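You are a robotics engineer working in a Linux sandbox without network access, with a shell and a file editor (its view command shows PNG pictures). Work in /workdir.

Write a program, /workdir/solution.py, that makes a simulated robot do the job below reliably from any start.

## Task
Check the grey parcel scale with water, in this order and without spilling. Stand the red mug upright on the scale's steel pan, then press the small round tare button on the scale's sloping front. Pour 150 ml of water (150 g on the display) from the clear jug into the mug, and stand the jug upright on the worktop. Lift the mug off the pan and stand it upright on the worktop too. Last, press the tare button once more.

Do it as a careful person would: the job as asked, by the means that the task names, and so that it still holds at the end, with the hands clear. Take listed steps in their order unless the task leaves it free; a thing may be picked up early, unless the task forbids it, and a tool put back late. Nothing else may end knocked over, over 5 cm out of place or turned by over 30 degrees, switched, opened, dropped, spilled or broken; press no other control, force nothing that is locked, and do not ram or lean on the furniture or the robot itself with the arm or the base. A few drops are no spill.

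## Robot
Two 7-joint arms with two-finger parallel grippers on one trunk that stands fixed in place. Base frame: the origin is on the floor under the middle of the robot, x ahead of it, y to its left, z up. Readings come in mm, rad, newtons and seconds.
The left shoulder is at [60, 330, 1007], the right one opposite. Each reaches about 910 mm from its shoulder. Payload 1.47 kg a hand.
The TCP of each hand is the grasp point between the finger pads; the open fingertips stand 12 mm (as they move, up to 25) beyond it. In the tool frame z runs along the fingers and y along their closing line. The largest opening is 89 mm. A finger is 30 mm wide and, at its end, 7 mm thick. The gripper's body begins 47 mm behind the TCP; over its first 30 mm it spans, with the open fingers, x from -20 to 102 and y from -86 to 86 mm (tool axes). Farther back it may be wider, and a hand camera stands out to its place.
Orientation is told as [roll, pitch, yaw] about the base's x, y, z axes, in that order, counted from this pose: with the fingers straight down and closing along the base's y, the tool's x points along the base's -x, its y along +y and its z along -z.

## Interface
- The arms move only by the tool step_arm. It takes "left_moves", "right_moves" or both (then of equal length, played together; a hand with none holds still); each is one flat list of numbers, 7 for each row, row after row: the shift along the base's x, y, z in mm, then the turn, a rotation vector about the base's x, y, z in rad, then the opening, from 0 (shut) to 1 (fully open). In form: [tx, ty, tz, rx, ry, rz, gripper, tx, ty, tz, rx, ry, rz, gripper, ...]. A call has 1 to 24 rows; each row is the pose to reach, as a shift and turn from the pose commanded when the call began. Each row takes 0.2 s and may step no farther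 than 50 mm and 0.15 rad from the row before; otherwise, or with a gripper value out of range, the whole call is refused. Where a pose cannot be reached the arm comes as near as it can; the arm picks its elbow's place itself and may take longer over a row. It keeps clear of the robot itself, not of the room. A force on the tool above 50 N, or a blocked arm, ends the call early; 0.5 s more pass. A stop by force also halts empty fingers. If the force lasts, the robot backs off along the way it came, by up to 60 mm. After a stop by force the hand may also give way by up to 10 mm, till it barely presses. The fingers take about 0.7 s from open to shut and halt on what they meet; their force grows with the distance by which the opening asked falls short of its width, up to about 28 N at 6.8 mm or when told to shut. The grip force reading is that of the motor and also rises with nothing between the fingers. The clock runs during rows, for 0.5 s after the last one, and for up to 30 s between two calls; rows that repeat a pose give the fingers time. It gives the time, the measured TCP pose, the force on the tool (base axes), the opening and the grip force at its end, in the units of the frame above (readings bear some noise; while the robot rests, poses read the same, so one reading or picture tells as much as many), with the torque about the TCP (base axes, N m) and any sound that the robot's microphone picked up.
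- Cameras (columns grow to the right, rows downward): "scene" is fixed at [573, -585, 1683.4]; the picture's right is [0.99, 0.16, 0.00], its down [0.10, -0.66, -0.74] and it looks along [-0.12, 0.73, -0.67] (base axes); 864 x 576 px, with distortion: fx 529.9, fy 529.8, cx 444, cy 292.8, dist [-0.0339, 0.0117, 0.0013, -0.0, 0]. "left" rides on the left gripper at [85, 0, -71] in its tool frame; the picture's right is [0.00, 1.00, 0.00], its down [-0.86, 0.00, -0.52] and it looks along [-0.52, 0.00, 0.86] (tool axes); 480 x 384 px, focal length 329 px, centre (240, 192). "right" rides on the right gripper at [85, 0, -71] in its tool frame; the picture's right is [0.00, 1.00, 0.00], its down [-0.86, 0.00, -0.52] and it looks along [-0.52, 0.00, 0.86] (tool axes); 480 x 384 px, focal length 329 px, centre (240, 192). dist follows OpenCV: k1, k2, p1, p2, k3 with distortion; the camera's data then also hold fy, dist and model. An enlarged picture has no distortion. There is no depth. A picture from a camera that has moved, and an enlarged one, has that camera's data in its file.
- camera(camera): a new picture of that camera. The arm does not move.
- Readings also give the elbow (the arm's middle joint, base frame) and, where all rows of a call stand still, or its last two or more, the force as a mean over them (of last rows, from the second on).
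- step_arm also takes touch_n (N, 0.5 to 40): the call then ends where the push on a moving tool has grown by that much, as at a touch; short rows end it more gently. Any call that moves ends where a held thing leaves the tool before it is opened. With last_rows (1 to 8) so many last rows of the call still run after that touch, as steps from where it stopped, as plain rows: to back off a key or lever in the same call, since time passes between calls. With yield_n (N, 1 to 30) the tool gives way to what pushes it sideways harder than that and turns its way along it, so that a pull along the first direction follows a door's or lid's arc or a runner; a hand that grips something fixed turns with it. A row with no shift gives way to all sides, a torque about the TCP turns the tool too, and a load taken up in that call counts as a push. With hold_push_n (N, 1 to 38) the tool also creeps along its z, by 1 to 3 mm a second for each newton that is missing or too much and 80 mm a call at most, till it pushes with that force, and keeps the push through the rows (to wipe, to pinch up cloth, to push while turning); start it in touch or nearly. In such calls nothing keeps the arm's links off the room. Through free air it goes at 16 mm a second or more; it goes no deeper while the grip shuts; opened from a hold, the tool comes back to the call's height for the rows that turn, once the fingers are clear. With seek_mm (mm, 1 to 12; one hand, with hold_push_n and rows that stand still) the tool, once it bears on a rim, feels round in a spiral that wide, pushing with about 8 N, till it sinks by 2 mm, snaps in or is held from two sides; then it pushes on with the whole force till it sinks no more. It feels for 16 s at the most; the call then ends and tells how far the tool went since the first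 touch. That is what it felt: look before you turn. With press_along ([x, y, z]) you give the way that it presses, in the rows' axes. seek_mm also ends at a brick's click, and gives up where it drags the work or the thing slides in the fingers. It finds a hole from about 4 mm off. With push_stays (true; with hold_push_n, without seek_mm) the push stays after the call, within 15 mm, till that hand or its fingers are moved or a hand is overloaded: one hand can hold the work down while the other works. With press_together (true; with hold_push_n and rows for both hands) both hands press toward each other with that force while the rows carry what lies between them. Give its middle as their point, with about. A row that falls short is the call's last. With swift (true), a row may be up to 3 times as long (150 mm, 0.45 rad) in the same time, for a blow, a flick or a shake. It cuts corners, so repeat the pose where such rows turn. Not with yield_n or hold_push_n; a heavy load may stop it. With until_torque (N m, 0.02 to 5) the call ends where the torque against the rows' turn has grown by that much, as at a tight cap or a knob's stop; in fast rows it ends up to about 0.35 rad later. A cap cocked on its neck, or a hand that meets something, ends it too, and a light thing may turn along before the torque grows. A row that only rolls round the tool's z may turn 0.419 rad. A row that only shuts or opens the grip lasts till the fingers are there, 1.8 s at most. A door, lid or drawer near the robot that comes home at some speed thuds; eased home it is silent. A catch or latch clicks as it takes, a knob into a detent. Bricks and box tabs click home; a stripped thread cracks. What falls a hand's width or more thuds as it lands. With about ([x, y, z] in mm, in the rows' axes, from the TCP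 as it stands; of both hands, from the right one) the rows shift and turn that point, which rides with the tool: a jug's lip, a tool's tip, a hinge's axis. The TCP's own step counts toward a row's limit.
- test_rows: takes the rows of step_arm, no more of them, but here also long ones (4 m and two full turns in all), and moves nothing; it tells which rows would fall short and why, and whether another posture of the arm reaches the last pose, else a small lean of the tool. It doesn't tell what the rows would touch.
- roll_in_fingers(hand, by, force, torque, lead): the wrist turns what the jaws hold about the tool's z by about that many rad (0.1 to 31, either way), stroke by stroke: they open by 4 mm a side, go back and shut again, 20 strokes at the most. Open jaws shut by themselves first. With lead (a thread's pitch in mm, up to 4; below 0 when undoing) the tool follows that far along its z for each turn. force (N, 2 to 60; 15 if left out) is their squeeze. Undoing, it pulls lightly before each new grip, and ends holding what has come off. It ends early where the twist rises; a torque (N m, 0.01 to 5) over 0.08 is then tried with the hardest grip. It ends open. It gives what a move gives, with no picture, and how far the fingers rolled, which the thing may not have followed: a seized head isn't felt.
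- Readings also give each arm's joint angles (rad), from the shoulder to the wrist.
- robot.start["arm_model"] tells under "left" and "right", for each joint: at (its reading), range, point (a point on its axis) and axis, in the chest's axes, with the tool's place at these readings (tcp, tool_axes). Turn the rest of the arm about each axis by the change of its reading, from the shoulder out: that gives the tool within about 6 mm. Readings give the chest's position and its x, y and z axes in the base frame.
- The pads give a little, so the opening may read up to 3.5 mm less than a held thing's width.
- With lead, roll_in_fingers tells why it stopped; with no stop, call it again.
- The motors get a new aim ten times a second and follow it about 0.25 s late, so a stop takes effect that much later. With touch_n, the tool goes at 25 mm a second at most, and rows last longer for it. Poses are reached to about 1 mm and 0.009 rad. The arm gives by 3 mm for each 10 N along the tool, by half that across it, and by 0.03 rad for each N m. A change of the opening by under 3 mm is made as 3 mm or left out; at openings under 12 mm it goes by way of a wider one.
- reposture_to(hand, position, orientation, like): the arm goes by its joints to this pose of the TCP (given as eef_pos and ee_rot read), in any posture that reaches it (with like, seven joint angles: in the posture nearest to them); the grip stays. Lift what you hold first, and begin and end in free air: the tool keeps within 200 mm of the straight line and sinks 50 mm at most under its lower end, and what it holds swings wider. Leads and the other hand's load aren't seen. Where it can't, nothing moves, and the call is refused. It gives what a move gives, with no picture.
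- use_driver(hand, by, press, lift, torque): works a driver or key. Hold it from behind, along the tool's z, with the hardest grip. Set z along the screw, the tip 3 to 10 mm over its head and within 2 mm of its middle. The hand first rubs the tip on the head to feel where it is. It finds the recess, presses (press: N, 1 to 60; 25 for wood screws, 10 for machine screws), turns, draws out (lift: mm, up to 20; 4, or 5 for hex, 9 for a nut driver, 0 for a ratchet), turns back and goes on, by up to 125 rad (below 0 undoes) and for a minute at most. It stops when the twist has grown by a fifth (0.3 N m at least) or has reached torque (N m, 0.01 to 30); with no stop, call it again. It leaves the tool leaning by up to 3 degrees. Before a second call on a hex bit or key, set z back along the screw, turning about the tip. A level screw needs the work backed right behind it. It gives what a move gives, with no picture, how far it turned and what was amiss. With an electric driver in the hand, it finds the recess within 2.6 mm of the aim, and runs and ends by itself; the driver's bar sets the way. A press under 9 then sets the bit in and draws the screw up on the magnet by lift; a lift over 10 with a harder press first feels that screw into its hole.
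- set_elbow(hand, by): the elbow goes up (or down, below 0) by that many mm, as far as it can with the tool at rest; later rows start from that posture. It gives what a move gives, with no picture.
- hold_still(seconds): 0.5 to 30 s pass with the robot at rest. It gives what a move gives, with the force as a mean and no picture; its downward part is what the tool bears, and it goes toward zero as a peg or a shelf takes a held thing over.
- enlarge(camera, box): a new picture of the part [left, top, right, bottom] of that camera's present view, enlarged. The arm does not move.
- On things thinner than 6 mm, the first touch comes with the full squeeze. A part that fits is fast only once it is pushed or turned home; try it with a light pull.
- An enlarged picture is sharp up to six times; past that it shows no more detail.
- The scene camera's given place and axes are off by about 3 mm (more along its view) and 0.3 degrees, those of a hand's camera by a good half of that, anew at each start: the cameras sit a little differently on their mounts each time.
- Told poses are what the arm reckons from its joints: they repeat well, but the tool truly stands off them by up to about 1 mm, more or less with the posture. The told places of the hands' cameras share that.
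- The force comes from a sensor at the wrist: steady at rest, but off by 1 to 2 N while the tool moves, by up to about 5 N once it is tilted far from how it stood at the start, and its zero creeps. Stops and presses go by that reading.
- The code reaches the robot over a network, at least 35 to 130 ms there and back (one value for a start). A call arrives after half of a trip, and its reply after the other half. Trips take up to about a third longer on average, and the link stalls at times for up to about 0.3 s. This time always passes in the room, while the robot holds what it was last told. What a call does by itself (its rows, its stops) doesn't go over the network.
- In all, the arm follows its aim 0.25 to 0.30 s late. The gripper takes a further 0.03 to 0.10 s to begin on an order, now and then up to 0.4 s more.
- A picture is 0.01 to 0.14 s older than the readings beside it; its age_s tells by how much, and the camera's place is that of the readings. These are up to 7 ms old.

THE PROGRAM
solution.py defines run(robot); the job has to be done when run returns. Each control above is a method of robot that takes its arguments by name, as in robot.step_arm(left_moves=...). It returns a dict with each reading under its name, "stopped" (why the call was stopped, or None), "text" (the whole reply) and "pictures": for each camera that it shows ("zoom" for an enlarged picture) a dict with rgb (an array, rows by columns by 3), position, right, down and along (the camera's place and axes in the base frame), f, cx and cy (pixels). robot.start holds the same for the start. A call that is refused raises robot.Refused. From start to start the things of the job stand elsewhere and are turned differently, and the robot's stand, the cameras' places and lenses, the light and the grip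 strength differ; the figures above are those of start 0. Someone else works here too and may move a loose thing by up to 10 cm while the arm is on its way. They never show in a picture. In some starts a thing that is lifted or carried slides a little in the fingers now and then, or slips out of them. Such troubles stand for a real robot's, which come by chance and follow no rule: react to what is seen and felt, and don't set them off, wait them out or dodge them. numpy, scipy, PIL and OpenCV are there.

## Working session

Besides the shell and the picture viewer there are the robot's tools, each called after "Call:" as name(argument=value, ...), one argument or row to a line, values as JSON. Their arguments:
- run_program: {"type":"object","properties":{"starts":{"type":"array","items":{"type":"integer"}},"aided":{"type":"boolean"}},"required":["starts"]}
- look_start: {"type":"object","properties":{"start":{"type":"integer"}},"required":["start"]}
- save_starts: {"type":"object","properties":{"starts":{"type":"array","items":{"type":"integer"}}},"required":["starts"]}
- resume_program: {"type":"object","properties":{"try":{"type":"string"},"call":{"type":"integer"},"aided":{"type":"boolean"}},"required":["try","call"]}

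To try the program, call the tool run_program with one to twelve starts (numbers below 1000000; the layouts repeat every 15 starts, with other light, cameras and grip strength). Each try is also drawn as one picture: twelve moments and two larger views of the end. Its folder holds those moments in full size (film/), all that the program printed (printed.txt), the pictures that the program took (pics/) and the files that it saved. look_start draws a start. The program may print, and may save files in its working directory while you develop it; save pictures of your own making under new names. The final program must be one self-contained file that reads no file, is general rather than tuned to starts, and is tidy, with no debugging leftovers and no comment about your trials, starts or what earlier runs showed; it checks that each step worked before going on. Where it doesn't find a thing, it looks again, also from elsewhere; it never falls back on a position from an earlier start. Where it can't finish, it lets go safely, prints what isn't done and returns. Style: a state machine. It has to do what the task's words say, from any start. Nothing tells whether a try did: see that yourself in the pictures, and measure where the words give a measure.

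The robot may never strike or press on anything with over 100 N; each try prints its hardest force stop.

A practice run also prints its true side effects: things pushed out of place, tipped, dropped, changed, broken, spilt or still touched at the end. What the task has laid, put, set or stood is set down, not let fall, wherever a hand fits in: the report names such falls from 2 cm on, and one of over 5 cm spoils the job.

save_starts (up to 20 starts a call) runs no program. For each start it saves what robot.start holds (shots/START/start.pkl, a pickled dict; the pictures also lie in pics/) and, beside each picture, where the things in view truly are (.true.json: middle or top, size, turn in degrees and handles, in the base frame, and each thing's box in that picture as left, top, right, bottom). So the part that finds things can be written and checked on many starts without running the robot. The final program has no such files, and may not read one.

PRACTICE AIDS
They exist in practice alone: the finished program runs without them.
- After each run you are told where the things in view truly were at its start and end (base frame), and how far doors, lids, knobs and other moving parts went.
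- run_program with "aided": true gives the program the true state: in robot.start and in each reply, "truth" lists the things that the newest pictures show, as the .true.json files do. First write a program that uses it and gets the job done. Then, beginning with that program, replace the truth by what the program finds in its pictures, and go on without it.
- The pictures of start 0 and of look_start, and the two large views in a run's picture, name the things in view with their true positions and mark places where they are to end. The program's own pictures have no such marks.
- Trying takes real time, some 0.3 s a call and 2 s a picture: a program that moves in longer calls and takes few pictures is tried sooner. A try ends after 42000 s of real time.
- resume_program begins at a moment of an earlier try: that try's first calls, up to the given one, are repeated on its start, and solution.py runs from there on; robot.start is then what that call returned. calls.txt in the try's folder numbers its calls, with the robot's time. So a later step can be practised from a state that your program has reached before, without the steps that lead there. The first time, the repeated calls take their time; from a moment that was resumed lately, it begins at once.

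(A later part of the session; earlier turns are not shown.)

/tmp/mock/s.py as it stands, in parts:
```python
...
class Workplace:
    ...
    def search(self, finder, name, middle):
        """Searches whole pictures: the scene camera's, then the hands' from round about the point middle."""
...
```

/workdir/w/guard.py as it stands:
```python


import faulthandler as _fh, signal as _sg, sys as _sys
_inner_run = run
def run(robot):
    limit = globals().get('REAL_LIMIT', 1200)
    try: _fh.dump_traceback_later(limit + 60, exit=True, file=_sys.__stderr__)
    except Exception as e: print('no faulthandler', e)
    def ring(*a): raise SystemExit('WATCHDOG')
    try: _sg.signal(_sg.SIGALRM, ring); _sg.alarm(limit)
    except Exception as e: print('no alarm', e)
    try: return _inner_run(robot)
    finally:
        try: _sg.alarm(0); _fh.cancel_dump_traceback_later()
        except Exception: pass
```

Call:
run_program(
  starts=[4,7,9,10,12,8],
  aided=true,
)

```text
start 4: the program ran to its end; ended at 284 s after 225 calls; force stops 0; side effects: none; picture: runs/028_start4/film.png
truly, at the start (base frame, mm): mug middle [530.0, -22.0, 957.0], turned -146.0 degrees; parcel scale pan top [618.0, 351.0, 1009.0], turned -45.0 degrees; parcel scale tare button middle [546.0, 192.0, 971.0], slid to -0.0 (shut 0.0, open 2.0); water jug middle [347.0, 102.0, 1015.0], turned 164.0 degrees; short worktop top [679.0, 85.0, 910.0], turned 45.0 degrees
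truly, at the end (base frame, mm): mug middle [536.0, -31.0, 957.0], turned -108.0 degrees; parcel scale pan top [618.0, 351.0, 1009.0], turned -45.0 degrees; parcel scale tare button middle [546.0, 192.0, 971.0], slid to -0.0 (shut 0.0, open 2.0); water jug middle [345.0, 97.0, 1015.0], turned 159.0 degrees; short worktop top [679.0, 85.0, 910.0], turned 45.0 degrees
truly, parts that move: parcel scale tare button slides from 0 (shut) to 2 (open) mm: -0 at the start, -0 to 1.7 on the way, -0 at the end
 315.5 -250. ] lip [11.4 -3.1 22.2]
[ 146.1|1520]   v70 display scene 145 tilt 82.94  Fz -14.2 M [-562.5  315.5 -250. ] lip [11.4 -3.1 22.2]
[ 146.1|1526]   v71 display scene 145 tilt 82.94  Fz -14.2 M [-562.5  315.5 -250. ] lip [11.4 -3.1 22.2]
[ 152.0|1618] == pour
[ 152.0|1620]   v72 find_held_jug scene [ 401.4  433.3 1081.8] -211 ERR [ 1.9 -0.4  3.9] 2.5 deg tilt 58.1 in hand [-0.8 -4.1 -2.5] bar [ 2.3 -0.2  1.6] 0.1s
[ 152.0|1622]   v73 display scene 150 tilt 58.08  Fz -13.7 M [-528.2  -72.1 -220. ] lip [12.  -0.6 31.9]
The display shows 150 g.
[ 152.0|1622] == stand_jug
[ 179.0|1701]    release F [-2.3  2.2 -2.9] unladen 3.2 z 921.5
[ 185.6|1715]   v74 find_jug scene None 0.2s
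[ 190.3|1722]    look_from left cpu 0
[ 190.3|1723]   v75 find_jug left [366.7  87.7 908.8] -201 ERR [-0.7 -0.7 -1.2] 0.1 deg 0.2s
[ 190.3|1723] == take_mug
[ 190.3|1724]   v76 find_mug scene [ 588.7  321.8 1010.7] -31 ERR [-0.8  2.3  1. ] 1.0 deg 0.3s
[ 208.8|1768]    begin left cost 1.7 open 89 pitch 72 heading 0 q [ 0.2 -0.1 -0.2  1.7 -0.   1.3  0. ] cpu 15
[ 209.9|1771]   v77 find_mug left [ 589.7  321.  1011.3] -32 ERR [0.2 1.5 1.6] 2.0 deg 0.2s
[ 209.9|1773]   v78 find_jug scene None 0.2s
[ 213.2|1779]   v79 find_mug left [ 589.5  321.7 1008.9] -32 ERR [ 0.   2.2 -0.8] 2.0 deg 0.4s
[ 216.4|1786]   v80 find_mug left [ 588.9  320.4 1010.3] -32 ERR [-0.7  0.9  0.6] 2.0 deg 0.4s
[ 221.5|1799]    pick_up weight 4.6 width 78.0 cpu 1
[ 221.5|1799] == stand_mug
[ 243.6|1849]    release F [ 1.4 -2.   3. ] unladen 0.3 z 908.5
[ 250.2|1862]   v81 find_mug left [541.4 -14.3 909.1] -108 ERR [-0.5 -1.4 -0.6] 0.0 deg 0.3s
[ 250.2|1862] == tare
[ 250.2|1864]    refresh_scale [ 618.   350.2 1012.3] -44.1 lean 2.3 worktop 908.5 scene_error [-2.4  4.  -3.5] ERR [-0.  -0.8  3.3] 0.9 cpu 0
[ 254.8|1870]    begin left cost 2.0 open 0 pitch 68 heading 0 q [ 0.5  0.1  0.1  1.6 -0.4  1.5 -0.6] cpu 1
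[ 254.8|1871]   v82 find_button left [546.4 187.8 974.5] ERR [ 0.4 -3.2  2.5] 0.0s
[ 258.7|1886]   stop: stopped in row 15 (left hand): touch
[ 258.7|1886]    heard: click
[ 264.8|1892]   v83 display scene 0 
[ 264.8|1892] == clear
[ 269.6|1901]   v84 find_jug scene None 0.2s
[ 276.8|1913]    look_from left cpu 0
[ 276.8|1914]   v85 find_jug left None 0.2s
[ 283.9|1923]    look_from right cpu 1
[ 283.9|1924]   v86 find_jug right [367.   87.9 908.2] -201 ERR [-0.5 -0.5 -1.8] 0.3 deg 0.1s
[ 283.9|1925]   v87 find_mug scene [538.5 -15.2 909.5] -108 ERR [-3.3 -2.3 -0.2] 0.0 deg 0.3s
The scale is checked.

start 7: the program ran to its end; ended at 284 s after 205 calls; force stops 0; side effects: none; picture: runs/028_start7/film.png
truly, at the start (base frame, mm): mug middle [486.0, 33.0, 957.0], turned 145.0 degrees; parcel scale pan top [589.0, 380.0, 1015.0], turned -45.0 degrees; parcel scale tare button middle [516.0, 222.0, 974.0], slid to -0.0 (shut 0.0, open 2.0); water jug middle [332.0, 168.0, 1015.0], turned 163.0 degrees; short worktop top [643.0, 120.0, 910.0], turned 45.0 degrees
truly, at the end (base frame, mm): mug middle [499.0, 38.0, 957.0], turned 100.0 degrees; parcel scale pan top [589.0, 380.0, 1015.0], turned -45.0 degrees; parcel scale tare button middle [516.0, 222.0, 974.0], slid to -0.0 (shut 0.0, open 2.0); water jug middle [331.0, 166.0, 1015.0], turned 162.0 degrees; short worktop top [643.0, 120.0, 910.0], turned 45.0 degrees
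truly, parts that move: parcel scale tare button slides from 0 (shut) to 2 (open) mm: -0 at the start, -0 to 1.8 on the way, -0 at the end
 scene 145 tilt 83.62  Fz -8.0 M [ 382.1  620.4 -230. ] lip [ 17.3 -11.3  17. ]
[ 147.9|1466]   v56 display scene 145 tilt 83.62  Fz -8.0 M [ 382.1  620.4 -230. ] lip [ 17.3 -11.3  17. ]
[ 147.9|1477]   v57 display scene 145 tilt 83.62  Fz -8.0 M [ 382.1  620.4 -230. ] lip [ 17.3 -11.3  17. ]
[ 147.9|1487]   v58 display scene 150 tilt 83.62  Fz -8.0 M [ 382.1  620.4 -230. ] lip [ 17.3 -11.3  17. ]
[ 154.6|1592] == pour
[ 154.6|1594]   v59 find_held_jug scene [ 341.3  404.4 1080.3] -192 ERR [ 0.3 -2.1  1.9] 2.5 deg tilt 58.1 in hand [ 0.5 -3.9 -1.1] bar [ 1.  -1.1  0.6] 0.1s
[ 154.6|1596]   v60 display scene 150 tilt 58.12  Fz -8.0 M [ 322.5  168.9 -180. ] lip [18.2 -9.4 27.3]
The display shows 150 g.
[ 154.6|1596] == stand_jug
[ 183.7|1680]    release F [ 0.5 -3.   5.2] unladen -2.4 z 911.3
[ 191.1|1695]   v61 find_jug scene [353.7 157.6 911.6] -198 ERR [-0.1 -0.9  1.6] 0.2 deg 0.1s
[ 191.1|1695] == take_mug
[ 197.3|1706]    look_from left cpu 1
[ 197.3|1708]   v62 find_mug left [ 559.7  351.4 1013.7] -224 ERR [-2.5  1.1 -1. ] 2.0 deg 2.1s
[ 215.9|1753]    begin left cost 1.5 open 89 pitch 84 heading 0 q [ 0.7  0.  -0.8  1.4  0.   1.6 -0. ] cpu 14
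[ 217.1|1756]   v63 find_mug left [ 559.7  351.2 1013.9] -220 ERR [-2.4  0.9 -0.8] 2.0 deg 0.3s
[ 217.1|1758]   v64 find_jug scene [351.7 159.8 909.9] -197 ERR [-2.1  1.2 -0.1] 1.2 deg 0.2s
[ 220.6|1764]   v65 find_mug left [ 559.8  351.1 1014.5] -220 ERR [-2.3  0.8 -0.2] 2.0 deg 0.4s
[ 223.9|1778]   v66 find_mug left [ 559.7  351.4 1013.6] -220 ERR [-2.4  1.1 -1.1] 2.0 deg 4.4s
[ 233.0|1797]    pick_up weight 4.4 width 78.7 cpu 5
[ 233.0|1797] == stand_mug
[ 255.2|1848]    release F [-0.9  0.4  2.1] unladen 0.2 z 906.3
[ 262.6|1860]   v67 find_mug left [501.6  20.5 910.4] -260 ERR [-0.7  1.2  0.7] 0.0 deg 0.4s
[ 262.6|1860] == tare
[ 262.6|1862]    refresh_scale [ 587.   381.2 1013.3] -43.7 lean 1.1 worktop 908.3 scene_error [-7.8 -1.3  4.5] ERR [-2.   1.2 -1.7] 1.3 cpu 0
[ 268.8|1872]    begin left cost 3.3 open 0 pitch 67 heading 0 q [ 1.   0.3 -0.6  1.5 -0.2  1.7  1.3] cpu 1
[ 268.8|1873]   v68 find_button left [514.5 221.8 970.7] ERR [-0.5  0.8 -5.3] 0.0s
[ 272.9|1886]   stop: stopped in row 11 (left hand): touch
[ 272.9|1886]    heard: click
[ 278.1|1891]   v69 display scene 0 
[ 278.1|1891] == clear
[ 283.2|1900]   v70 find_jug scene [351.9 159.7 910.3] -198 ERR [-1.9  1.1  0.3] 0.4 deg 0.2s
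[ 283.2|1902]   v71 find_mug scene [501.6  22.3 908.1] -260 ERR [-0.7  3.  -1.6] 0.0 deg 0.3s
The scale is checked.

start 9: the program ran to its end; ended at 324 s after 231 calls; force stops 0; side effects: none; picture: runs/028_start9/film.png
truly, at the start (base frame, mm): mug middle [335.0, -79.0, 957.0], turned -153.0 degrees; parcel scale pan top [685.0, 91.0, 1015.0], turned -90.0 degrees; parcel scale tare button middle [521.0, 31.0, 974.0], slid to -0.0 (shut 0.0, open 2.0); water jug middle [314.0, 101.0, 1015.0], turned 22.0 degrees; short worktop top [540.0, -120.0, 910.0], turned 0.0 degrees
truly, at the end (base frame, mm): mug middle [338.0, -60.0, 957.0], turned 139.0 degrees; parcel scale pan top [685.0, 91.0, 1015.0], turned -90.0 degrees; parcel scale tare button middle [521.0, 31.0, 974.0], slid to -0.0 (shut 0.0, open 2.0); water jug middle [311.0, 110.0, 1015.0], turned 24.0 degrees; short worktop top [540.0, -120.0, 910.0], turned 0.0 degrees
truly, parts that move: parcel scale tare button slides from 0 (shut) to 2 (open) mm: -0 at the start, -0 to 1.6 on the way, -0 at the end
lip [ 8.9  5.9 25. ]
[ 184.3|1553]   v68 display right 145 tilt 83.22  Fz -10.6 M [-117.8  440.6  -80. ] lip [ 8.9  5.9 25. ]
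[ 184.3|1560]   v69 display right 145 tilt 83.22  Fz -10.6 M [-117.8  440.6  -80. ] lip [ 8.9  5.9 25. ]
[ 184.3|1567]   v70 display right 150 tilt 83.22  Fz -10.6 M [-117.8  440.6  -80. ] lip [ 8.9  5.9 25. ]
[ 190.1|1661] == pour
[ 190.1|1662]   v71 find_held_jug right [ 564.8  292.5 1087.1] -246 ERR [6.4 1.6 0.8] 1.9 deg tilt 58.2 in hand [ 3.  -3.9  8.1] bar [ 0.   3.4 -0.1] 0.1s
[ 190.1|1664]   v72 display right 150 tilt 58.18  Fz -10.3 M [ -76.2   -0.4 -110. ] lip [ 9.9  5.8 35. ]
The display shows 150 g.
[ 190.1|1664] == stand_jug
[ 225.5|1759]    release F [ 2.2  1.7 -0.7] unladen 0.2 z 913.0
[ 232.4|1775]   v73 find_jug scene [289.4 100.4 913.2] 25 ERR [0.3 0.1 3.2] 1.2 deg 0.2s
[ 232.4|1775] == take_mug
[ 232.4|1776]   v74 find_mug scene [ 649.7   93.1 1013.3] -212 ERR [-0.6  1.9 -1.4] 1.0 deg 0.3s
[ 232.4|1821]   reposture left off by 0.05
[ 252.2|1831]   reposture left off by 0.01
[ 257.5|1839]    begin left cost 2.3 open 89 pitch 72 heading 0 q [0.4 0.3 0.  1.2 0.  1.4 0. ] cpu 16
[ 258.6|1841]   v75 find_mug left [ 650.3   91.9 1016.1] -210 ERR [-0.   0.7  1.4] 1.2 deg 0.2s
[ 258.6|1843]   v76 find_jug scene [288.8  99.9 913.6] 27 ERR [-0.2 -0.3  3.6] 2.6 deg 0.1s
[ 261.9|1850]   v77 find_mug left [ 650.6   92.2 1014. ] -212 ERR [ 0.3  1.  -0.7] 1.0 deg 0.4s
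[ 265.3|1856]   v78 find_mug left [ 649.6   91.6 1014.3] -212 ERR [-0.7  0.4 -0.4] 1.0 deg 0.5s
[ 270.5|1867]    pick_up weight 4.3 width 78.8 cpu 1
[ 270.5|1867] == stand_mug
[ 292.3|1913]    release F [0.5 0.8 0.6] unladen 0.4 z 906.4
[ 299.0|1926]   v79 find_mug left [351.6 -72.3 910.9] -220 ERR [-0.8  0.2  1.2] 1.0 deg 0.2s
[ 299.0|1926] == tare
[ 299.0|1928]    refresh_scale [ 686.7   90.1 1015. ] -90.4 lean 1.2 worktop 910.4 scene_error [ 1.1  6.3 -1.5] ERR [ 1.7 -0.9  0. ] -0.4 cpu 0
[ 303.7|1934]    begin left cost 1.8 open 0 pitch 66 heading 0 q [ 0.5  0.   0.3  1.8 -0.4  1.3  0.4] cpu 1
[ 303.7|1935]   v80 find_button left [522.   30.4 974.3] ERR [ 1.  -0.6 -1.7] 0.0s
[ 307.6|1949]   stop: stopped in row 12 (left hand): touch
[ 307.6|1949]    heard: click
[ 318.4|1961]    look_from left cpu 1
[ 318.4|1962]   v81 display left 0 
[ 318.4|1962] == clear
[ 323.2|1968]   v82 find_jug scene [289.8  97.3 916.4] 26 ERR [ 0.8 -3.   6.4] 1.6 deg 0.1s
[ 323.2|1970]   v83 find_mug scene [349.9 -71.7 910.1] -220 ERR [-2.4  0.8  0.4] 1.0 deg 0.4s
The scale is checked.

start 10: the program ran to its end; ended at 292 s after 216 calls; force stops 0; side effects: none; picture: runs/028_start10/film.png
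truly, at the start (base frame, mm): mug middle [602.0, -80.0, 957.0], turned -99.0 degrees; parcel scale pan top [684.0, 285.0, 1015.0], turned -45.0 degrees; parcel scale tare button middle [611.0, 127.0, 974.0], slid to -0.0 (shut 0.0, open 2.0); water jug middle [388.0, 18.0, 1015.0], turned 102.0 degrees; short worktop top [679.0, 85.0, 910.0], turned 45.0 degrees
truly, at the end (base frame, mm): mug middle [611.0, -83.0, 957.0], turned -77.0 degrees; parcel scale pan top [684.0, 285.0, 1015.0], turned -45.0 degrees; parcel scale tare button middle [611.0, 127.0, 974.0], slid to -0.0 (shut 0.0, open 2.0); water jug middle [375.0, 10.0, 1015.0], turned 92.0 degrees; short worktop top [679.0, 85.0, 910.0], turned 45.0 degrees
truly, parts that move: parcel scale tare button slides from 0 (shut) to 2 (open) mm: -0 at the start, -0 to 1.4 on the way, -0 at the end
45 tilt 82.18  Fz -10.3 M [  48.3  464.4 -110. ] lip [ 7.5 -9.9 21. ]
[ 146.0|1331]   v56 display scene 145 tilt 82.18  Fz -10.3 M [  48.3  464.4 -110. ] lip [ 7.5 -9.9 21. ]
[ 146.0|1341]   v57 display scene 145 tilt 82.18  Fz -10.3 M [  48.3  464.4 -110. ] lip [ 7.5 -9.9 21. ]
[ 151.2|1465] == pour
[ 151.2|1469]   v58 find_held_jug scene [ 486.4  386.3 1082.4] -215 ERR [ 0.1 -3.8  0.6] 2.2 deg tilt 57.6 in hand [0.6 0.7 3.7] bar [ 0.2  5.3 -0.3] 0.1s
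[ 151.2|1471]   v59 display scene 145 tilt 57.61  Fz -10.1 M [   5.7   42.  -120. ] lip [  8.1 -10.8  32.6]
The display shows 145 g.
[ 151.2|1471] == stand_jug
[ 180.8|1557]    release F [-1.6  0.   2.5] unladen -1.3 z 915.2
[ 188.5|1579]   v60 find_jug scene None 0.2s
[ 197.5|1598]    look_from right cpu 1
[ 197.5|1599]   v61 find_jug right [376.8 -15.3 912. ] -269 ERR [ 1.  -1.3  2. ] 0.9 deg 0.2s
[ 197.5|1599] == take_mug
[ 197.5|1601]   v62 find_mug scene [ 657.7  253.4 1013.4] -27 ERR [ 1.8 -0.9 -1.3] 0.5 deg 0.3s
[ 202.0|1659]   reposture left off by 0.01
[ 222.6|1664]    begin left cost 1.3 open 89 pitch 60 heading 0 q [ 0.2 -0.1 -0.1  1.8 -0.   1.   0. ] cpu 17
[ 223.7|1667]   v63 find_mug left [ 657.6  253.6 1013.3] -28 ERR [ 1.7 -0.8 -1.4] 2.0 deg 0.3s
[ 223.7|1669]   v64 find_jug scene None 0.2s
[ 227.1|1675]   v65 find_mug left [ 657.3  253.4 1013. ] -28 ERR [ 1.4 -0.9 -1.7] 2.0 deg 0.4s
[ 230.2|1683]   v66 find_mug left [ 657.9  253.8 1014. ] -28 ERR [ 2.  -0.6 -0.7] 2.0 deg 0.4s
[ 235.3|1693]    pick_up weight 4.8 width 78.7 cpu 1
[ 235.3|1693] == stand_mug
[ 258.7|1744]    release F [ 1.5 -0.9  2. ] unladen -0.6 z 904.1
[ 265.7|1755]   v67 find_mug left [606.2 -66.9 910.4] -76 ERR [-0.5 -2.4  0.7] 1.0 deg 0.3s
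[ 265.7|1755] == tare
[ 265.7|1756]    refresh_scale [ 684.4  282.1 1015. ] -45.0 lean 0.6 worktop 910.1 scene_error [ 6.4  7.4 -4.4] ERR [ 0.4 -2.9 -0. ] 0.0 cpu 0
[ 271.8|1765]    begin left cost 0.4 open 0 pitch 59 heading 0 q [ 0.5  0.2  0.1  1.6 -0.6  1.3  0. ] cpu 1
[ 271.8|1766]   v68 find_button left [610.4 125.3 974.9] ERR [ 0.4 -0.7 -1.1] 0.0s
[ 276.5|1780]   stop: stopped in row 14 (left hand): touch
[ 276.5|1780]    heard: click
[ 282.3|1786]   v69 display scene 0 
[ 282.3|1786] == clear
[ 287.7|1797]   v70 find_jug scene None 0.2s
[ 292.0|1805]    look_from right cpu 0
[ 292.0|1806]   v71 find_jug right [376.4 -15.3 911.8] -267 ERR [ 0.6 -1.3  1.8] 0.6 deg 0.2s
[ 292.0|1807]   v72 find_mug right [608.3 -67.6 910.6] -76 ERR [ 1.6 -3.1  0.9] 1.0 deg 0.2s
The scale is checked.

start 12: the program ran to its end; ended at 276 s after 193 calls; force stops 0; side effects: none; picture: runs/028_start12/film.png
truly, at the start (base frame, mm): mug middle [609.0, -90.0, 957.0], turned 109.0 degrees; parcel scale pan top [730.0, 239.0, 1015.0], turned -45.0 degrees; parcel scale tare button middle [657.0, 81.0, 974.0], slid to -0.0 (shut 0.0, open 2.0); water jug middle [412.0, 97.0, 1015.0], turned -132.0 degrees
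truly, at the end (base frame, mm): mug middle [598.0, -99.0, 957.0], turned 148.0 degrees; parcel scale pan top [730.0, 239.0, 1015.0], turned -45.0 degrees; parcel scale tare button middle [657.0, 81.0, 974.0], slid to -0.0 (shut 0.0, open 2.0); water jug middle [417.0, 90.0, 1015.0], turned -131.0 degrees
truly, parts that move: parcel scale tare button slides from 0 (shut) to 2 (open) mm: -0 at the start, -0 to 1 on the way, -0 at the end
7  550.5   50. ] lip [16.9 13.5 20.9]
[ 145.2|1316]   v54 display scene 145 tilt 78.30  Fz -9.1 M [-445.7  550.5   50. ] lip [16.9 13.5 20.9]
[ 145.2|1328]   v55 display scene 145 tilt 78.30  Fz -9.1 M [-445.7  550.5   50. ] lip [16.9 13.5 20.9]
[ 145.2|1340]   v56 display scene 145 tilt 78.30  Fz -9.1 M [-445.7  550.5   50. ] lip [16.9 13.5 20.9]
[ 145.2|1354]   v57 display scene 145 tilt 78.30  Fz -9.1 M [-445.7  550.5   50. ] lip [16.9 13.5 20.9]
[ 145.2|1363]   v58 display scene 145 tilt 78.30  Fz -9.1 M [-445.7  550.5   50. ] lip [16.9 13.5 20.9]
[ 152.2|1488] == pour
[ 152.2|1491]   v59 display scene 150 tilt 58.09  Fz -8.9 M [-414.4  143.2   20. ] lip [15.8  9.1 29.4]
The display shows 150 g.
[ 152.2|1491] == stand_jug
[ 180.1|1574]    release F [-0.2 -0.5  2.4] unladen -1.9 z 912.7
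[ 186.9|1591]   v60 find_jug scene [434.  108.4 913.1] -132 ERR [1.2 0.3 3.1] 0.7 deg 0.2s
[ 186.9|1591] == take_mug
[ 186.9|1593]   v61 find_mug scene [ 707.2  204.6 1015.3] -248 ERR [1.2 2.9 0.6] 3.0 deg 0.6s
[ 186.9|1641]   reposture left off by 0.02
[ 209.2|1650]    begin left cost 1.7 open 89 pitch 45 heading 0 q [-0.1 -0.1  0.1  1.9  0.5  0.6 -0.6] cpu 16
[ 210.3|1653]   v62 find_mug left [ 705.2  205.  1017.3] -248 ERR [-0.9  3.2  2.6] 3.0 deg 0.4s
[ 210.3|1656]   v63 find_jug scene [433.3 108.7 915. ] -132 ERR [0.6 0.6 5. ] 0.5 deg 0.1s
[ 213.8|1662]   v64 find_mug left [ 706.   205.  1015.4] -248 ERR [-0.1  3.2  0.7] 3.0 deg 0.4s
[ 217.1|1674]   v65 find_mug scene [ 703.9  202.7 1020.2] 84 ERR [-2.1  1.   5.5] 30.6 deg 4.3s
[ 226.3|1692]    pick_up weight 4.5 width 79.0 cpu 5
[ 226.3|1692] == stand_mug
[ 248.7|1740]    release F [-1.3  2.2  4.2] unladen -1.6 z 906.4
[ 255.4|1751]   v66 find_mug left [ 613.8 -107.9  911.2] -211 ERR [-0.3  1.1  1.5] 0.6 deg 0.3s
[ 255.4|1751] == tare
[ 255.4|1753]    refresh_scale [ 731.9  240.  1013.3] -44.6 lean 0.2 worktop 910.4 scene_error [-0.4 -5.4  4.4] ERR [ 1.9  1.  -1.7] 0.4 cpu 0
[ 260.4|1760]    begin left cost 0.6 open 0 pitch 59 heading 0 q [ 0.6  0.5  0.1  1.2 -0.6  1.4  1.5] cpu 1
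[ 260.4|1761]   v67 find_button left [656.9  82.4 974.2] ERR [ 0.9  2.4 -1.8] 0.0s
[ 264.4|1774]   stop: stopped in row 13 (left hand): touch
[ 264.4|1774]    heard: click
[ 270.1|1779]   v68 display scene 0 
[ 270.1|1779] == clear
[ 275.9|1790]   v69 find_jug scene [435.7 109.7 911.6] -131 ERR [3.  1.6 1.6] 0.2 deg 0.2s
[ 275.9|1792]   v70 find_mug scene [ 615.  -106.7  909.7] -211 ERR [ 0.9  2.4 -0. ] 0.6 deg 0.3s
The scale is checked.

start 8: the program ran to its end; ended at 292 s after 210 calls; force stops 0; side effects: none; picture: runs/028_start8/film.png
truly, at the start (base frame, mm): mug middle [590.0, -65.0, 957.0], turned -154.0 degrees; parcel scale pan top [675.0, 293.0, 1015.0], turned -45.0 degrees; parcel scale tare button middle [602.0, 135.0, 974.0], slid to -0.0 (shut 0.0, open 2.0); water jug middle [399.0, -8.0, 1015.0], turned 112.0 degrees; short worktop top [714.0, 49.0, 910.0], turned 45.0 degrees; parcel scale middle [661.0, 279.0, 1120.0], turned -45.0 degrees
truly, at the end (base frame, mm): mug middle [591.0, -56.0, 957.0], turned 169.0 degrees; parcel scale pan top [675.0, 293.0, 1015.0], turned -45.0 degrees; parcel scale tare button middle [602.0, 135.0, 974.0], slid to -0.0 (shut 0.0, open 2.0); water jug middle [396.0, -6.0, 1015.0], turned 108.0 degrees; short worktop top [714.0, 49.0, 910.0], turned 45.0 degrees
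truly, parts that move: parcel scale tare button slides from 0 (shut) to 2 (open) mm: -0 at the start, -0 to 1.5 on the way, -0 at the end
0.8 M [112.6 419.3 -50. ] lip [11.3  0.3 20.3]
[ 162.0|1596]   v59 display scene 145 tilt 81.33  Fz -10.8 M [112.6 419.3 -50. ] lip [11.3  0.3 20.3]
[ 162.0|1606]   v60 display scene 145 tilt 81.33  Fz -10.8 M [112.6 419.3 -50. ] lip [11.3  0.3 20.3]
[ 162.0|1617]   v61 display scene 145 tilt 81.33  Fz -10.8 M [112.6 419.3 -50. ] lip [11.2 -2.7 20.7]
[ 168.4|1691] == pour
[ 168.4|1693]   v62 find_held_jug scene [ 473.7  392.9 1086. ] -216 ERR [ 2.3 -0.8  5. ] 1.2 deg tilt 58.2 in hand [ 2.  -8.4  1.7] bar [ 2.6 -6.9  3.4] 0.1s
[ 168.4|1694]   v63 display scene 150 tilt 58.24  Fz -10.6 M [122.    3.2 -50. ] lip [12.1  1.2 29.4]
The display shows 150 g.
[ 168.4|1694] == stand_jug
[ 197.7|1768]    release F [-1.5  0.8 -0.2] unladen -0.0 z 917.8
[ 205.9|1785]   v64 find_jug scene [401.2 -30.7 914.3] -253 ERR [-2.2 -1.9  4.3] 1.1 deg 0.2s
[ 205.9|1785] == take_mug
[ 205.9|1787]   v65 find_mug scene [ 649.3  263.  1016.5] -142 ERR [-1.3  0.1  1.8] 2.9 deg 0.3s
[ 205.9|1835]   reposture left off by 0.03
[ 224.4|1838]   reposture left off by 0.02
[ 229.9|1846]    begin left cost 1.5 open 89 pitch 60 heading 0 q [ 0.2 -0.2 -0.1  1.8 -0.   1.   0. ] cpu 16
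[ 231.1|1849]   v66 find_mug left [ 649.7  262.3 1014.9] -146 ERR [-0.9 -0.6  0.2] 1.1 deg 0.2s
[ 231.1|1851]   v67 find_jug scene [401.4 -31.9 915.4] -253 ERR [-2.  -3.   5.4] 1.1 deg 0.2s
[ 234.6|1858]   v68 find_mug left [ 649.7  261.9 1014.4] -144 ERR [-0.9 -1.  -0.3] 1.0 deg 0.2s
[ 237.8|1865]   v69 find_mug left [ 648.6  262.  1014.1] -144 ERR [-2.  -0.9 -0.6] 1.0 deg 0.3s
[ 243.0|1876]    pick_up weight 4.6 width 79.1 cpu 1
[ 243.0|1876] == stand_mug
[ 264.0|1919]    release F [ 0.2 -0.5  0.3] unladen -0.1 z 910.2
[ 270.6|1928]   v70 find_mug left [607.5 -60.3 910.7] -192 ERR [-2.1 -0.7  1. ] 1.0 deg 0.3s
[ 270.6|1928] == tare
[ 270.6|1930]    refresh_scale [ 675.8  292.5 1015.7] -45.0 lean 0.4 worktop 910.2 scene_error [ 4.3  5.  -5.8] ERR [ 0.8 -0.5  0.7] 0.0 cpu 0
[ 276.1|1938]    begin left cost 0.5 open 0 pitch 60 heading 0 q [ 0.6  0.2  0.1  1.6 -0.6  1.3  0.5] cpu 1
[ 276.1|1938]   v71 find_button left [602.1 133.6 977. ] ERR [ 0.1 -1.4  1. ] 0.0s
[ 280.2|1951]   stop: stopped in row 15 (left hand): touch
[ 280.2|1951]    heard: click
[ 286.2|1956]   v72 display scene 0 
[ 286.2|1956] == clear
[ 291.7|1966]   v73 find_jug scene [401.3 -31.2 914.6] -252 ERR [-2.1 -2.4  4.6] 0.5 deg 0.2s
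[ 291.7|1968]   v74 find_mug scene [606.1 -61.9 911.3] -192 ERR [-3.5 -2.3  1.6] 1.0 deg 0.3s
The scale is checked.
```

```bash
cd /workdir; for s in 7 10 12 8; do echo "--- $s"; grep -v "^\[" runs/028_start$s/printed.txt | cut -c1-150; awk '/== aim/{f=1} /== stand_jug/{f=0} f' runs/028_start$s/printed.txt | python3 -c "
import sys,re
last=None
for l in sys.stdin:
    m=re.search(r'\[ *([\d.]+)\|.*display \w+ (\w+) tilt ([\d.]+) .*M \[(.*?)\](?: lip \[(.*?)\])?',l)
    if m:
        k=(m[1],m[2])
        if k!=last: print(m[1],m[2]+'g',m[3][:4],'M',*[int(float(x)) for x in m[4].split()],'lip',*[round(float(x)) for x in (m[5] or '').split()],end=' | ')
        last=k
    m=re.search(r'find_held_jug (\w+) (None|.*ERR (\[.*?\]))',l)
    if m: print('<%s %s>'%(m[1][0],re.sub(' +',' ',m[3] or 'None')),end=' ')
print()"; done
```

```text
--- 7
The display shows 150 g.
The scale is checked.
<s [ 0.1 -2.9 0.7]> 130.0 0g 51.2 M 268 35 -220 lip 16 -11 73 | <s [ 0.4 -2.2 0.3]> 132.4 0g 60.5 M 259 227 -210 lip 17 -14 27 | 134.5 0g 72.6 M 387 447 -240 lip 16 -12 17 | <s [ 0.3 -0.2 0.3]> 135.6 0g 74.1 M 302 512 -200 lip 17 -10 17 | 136.8 0g 75.3 M 359 533 -230 lip 16 -11 16 | <s [-0.5 -2.1 0.1]> 137.8 0g 76.9 M 331 569 -250 lip 17 -13 16 | 139.1 0g 77.7 M 311 565 -180 lip 16 -10 16 | <s [-0.5 1.1 0. ]> 140.9 30g 79.1 M 307 584 -190 lip 18 -10 16 | 142.3 40g 79.9 M 376 598 -220 lip 16 -12 18 | <s [-1.5 -0.1 -0.5]> 143.4 55g 80.6 M 335 600 -220 lip 16 -9 17 | 144.6 70g 82.0 M 350 624 -210 lip 17 -14 17 | <s [-1. 0.5 -0.4]> 145.6 95g 82.8 M 370 628 -230 lip 16 -11 17 | 146.9 115g 83.6 M 338 631 -230 lip 17 -12 17 | <s [-0.8 0.6 -0.7]> 147.9 130g 83.6 M 382 620 -230 lip 17 -11 17 | 147.9 135g 83.6 M 382 620 -230 lip 17 -11 17 | 147.9 140g 83.6 M 382 620 -230 lip 17 -11 17 | 147.9 145g 83.6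 M 382 620 -230 lip 17 -11 17 | 147.9 150g 83.6 M 382 620 -230 lip 17 -11 17 | <s [ 0.3 -2.1 1.9]> 154.6 150g 58.1 M 322 168 -180 lip 18 -9 27 | 
--- 10
The display shows 145 g.
The scale is checked.
<s [ 2. 1.6 -0.4]> 128.6 0g 47.6 M 51 -149 -120 lip 4 5 88 | <s [ 1.9 -0.4 0.8]> 131.3 0g 60.5 M -100 99 -150 lip 7 0 33 | 133.0 0g 70.7 M -44 255 -90 lip 7 -1 21 | <s [ 0.6 -3. 0.8]> 133.9 0g 72.2 M 3 342 -130 lip 7 -5 22 | 135.0 0g 73.4 M -12 329 -80 lip 6 -4 21 | <s [ 3.8 -2.8 4.1]> 135.9 0g 74.6 M 48 414 -230 lip 8 -7 20 | 137.0 0g 75.8 M 10 398 -130 lip 7 -6 22 | <s [ 2.1 -3.2 2.6]> 137.9 0g 77.0 M 52 442 -140 lip 8 -11 21 | 139.0 15g 78.2 M 48 464 -160 lip 7 -7 21 | <s [ 1.6 -2.3 0.7]> 139.9 35g 79.2 M 26 460 -160 lip 7 -8 22 | 141.0 50g 79.9 M 2 442 -140 lip 8 -6 21 | <s [ 1.8 -2.1 0.7]> 141.9 75g 80.5 M 58 484 -120 lip 6 -7 22 | 143.0 90g 81.4 M 60 498 -80 lip 6 -10 22 | <s [ 1.5 -3.2 0.5]> 144.0 110g 81.8 M 48 464 -90 lip 7 -9 22 | 145.1 120g 82.1 M 30 438 -150 lip 6 -9 21 | <s [ 2.1 -2.7 1.1]> 146.0 135g 82.1 M 48 464 -110 lip 8 -10 21 | 146.0 140g 82.1 M 48 464 -110 lip 8 -10 21 | 146.0 145g 82.1 M 48 464 -110 lip 8 -10 21 | <s [ 0.1 -3.8 0.6]> 151.2 145g 57.6 M 5 42 -120 lip 8 -11 33 | 
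--- 12
The display shows 150 g.
The scale is checked.
<s [3.3 0.5 1.2]> 132.7 0g 48.8 M -465 -48 30 lip 10 28 78 | 135.3 0g 60.8 M -431 223 30 lip 16 12 28 | 137.2 0g 71.4 M -433 456 40 lip 16 12 19 | 138.4 0g 72.8 M -388 455 60 lip 16 11 20 | 139.3 15g 73.8 M -468 483 50 lip 17 12 20 | 140.3 25g 75.1 M -414 532 60 lip 16 10 20 | 141.3 45g 75.9 M -423 527 30 lip 17 12 21 | 142.3 65g 76.7 M -405 536 40 lip 15 11 21 | 143.2 80g 77.5 M -396 541 40 lip 17 14 20 | 144.2 100g 78.3 M -405 559 80 lip 18 11 20 | 145.2 120g 78.3 M -445 550 50 lip 16 15 21 | 145.2 125g 78.3 M -445 550 50 lip 17 14 21 | 145.2 130g 78.3 M -445 550 50 lip 17 14 21 | 145.2 135g 78.3 M -445 550 50 lip 17 14 21 | 145.2 140g 78.3 M -445 550 50 lip 17 14 21 | 145.2 145g 78.3 M -445 550 50 lip 17 14 21 | 152.2 150g 58.0 M -414 143 20 lip 16 9 29 | 
--- 8
taking the mug: the mug has been moved
The display shows 150 g.
The scale is checked.
<s [-0.4 -3.7 3.7]> 145.3 0g 55.7 M 145 -28 -60 lip 18 -14 66 | <s [ 1.1 -2.3 4.7]> 147.4 0g 61.2 M 148 85 -70 lip 13 -2 29 | 149.4 0g 70.7 M 145 307 -60 lip 11 -1 21 | <s [-0. -2.4 3.4]> 150.4 0g 72.0 M 109 305 -40 lip 10 -1 22 | 151.6 0g 73.5 M 124 353 -70 lip 11 0 20 | <s [ 1.8 -1.5 4.9]> 152.6 0g 74.3 M 86 337 -80 lip 12 1 20 | 153.9 0g 75.6 M 142 379 -70 lip 11 0 21 | <s [ 1. -1.5 4. ]> 155.1 20g 76.9 M 82 359 -90 lip 11 0 21 | 156.4 30g 77.8 M 146 407 -80 lip 11 1 21 | <s [ 0. -1.5 3.8]> 157.4 55g 79.0 M 112 419 -20 lip 11 1 21 | 158.7 70g 79.6 M 112 419 -90 lip 11 -1 22 | <s [-0.5 -3.1 4.6]> 159.7 95g 80.4 M 128 431 -80 lip 12 -1 20 | 161.0 110g 81.3 M 96 407 -30 lip 13 0 20 | <s [ 1.1 -2.2 4.6]> 162.0 130g 81.3 M 112 419 -50 lip 11 0 20 | 162.0 135g 81.3 M 112 419 -50 lip 11 0 20 | 162.0 140g 81.3 M 112 419 -50 lip 11 -3 21 | 162.0 145g 81.3 M 112 419 -50 lip 11 0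 20 | <s [ 2.3 -0.8 5. ]> 168.4 150g 58.2 M 122 3 -50 lip 12 1 29 | 
```

```bash
cd /workdir && grep -A22 -m1 "left the tool" runs/028_start8/printed.txt | cut -c1-140
```

```text
(no output)
```

```bash
cd /workdir; wc -l src/*.py; cat w/build.sh; cat w/cfg.py; ls w
```

```text
   41 src/a_head.py
   97 src/b_geom.py
  298 src/c_arm.py
  256 src/d_ways.py
  133 src/e_rig.py
   76 src/f_view.py
   56 src/g_display.py
   88 src/h_fit.py
   56 src/i_jug.py
  100 src/j_mug.py
   60 src/j_scale.py
   70 src/k_eyes.py
  637 src/m_job.py
 1968 total
#!/bin/bash
# development build: sources + extras + real-time watchdog
cd /workdir; cat src/[a-z]_*.py "$@" w/guard.py > solution.py; python3 -m py_compile solution.py && wc -l solution.py
grep -n "^\s*while " solution.py && echo "!!! WHILE LOOP !!!"
exit 0

REAL_LIMIT=3600; DRY=False; WATCH_POUR=True
USE_TRUTH=set()
a.png
b.png
bodies.pkl
build.sh
cfg.py
data.py
dev.py
e2.py
e3.py
e4.py
e5.py
e6.py
e7.py
e8.py
ed.py
explore.py
explore2.py
glyphs.txt
guard.py
lib0.py
lib1.py
mk.py
mock.py
mockall.sh
mont.py
resume_head.py
shadow.py
show.py
t_balls.py
t_fb.py
t_fh.py
t_fj.py
t_fj2.py
t_fm.py
t_fm2.py
t_fs.py
t_hang.py
t_jug.py
t_lie.py
t_mug.py
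t_ocr.py
t_ocr2.py
t_plan.py
t_press.py
t_relay.py
t_x.py
t_y.py
tools.py
vs.py
```

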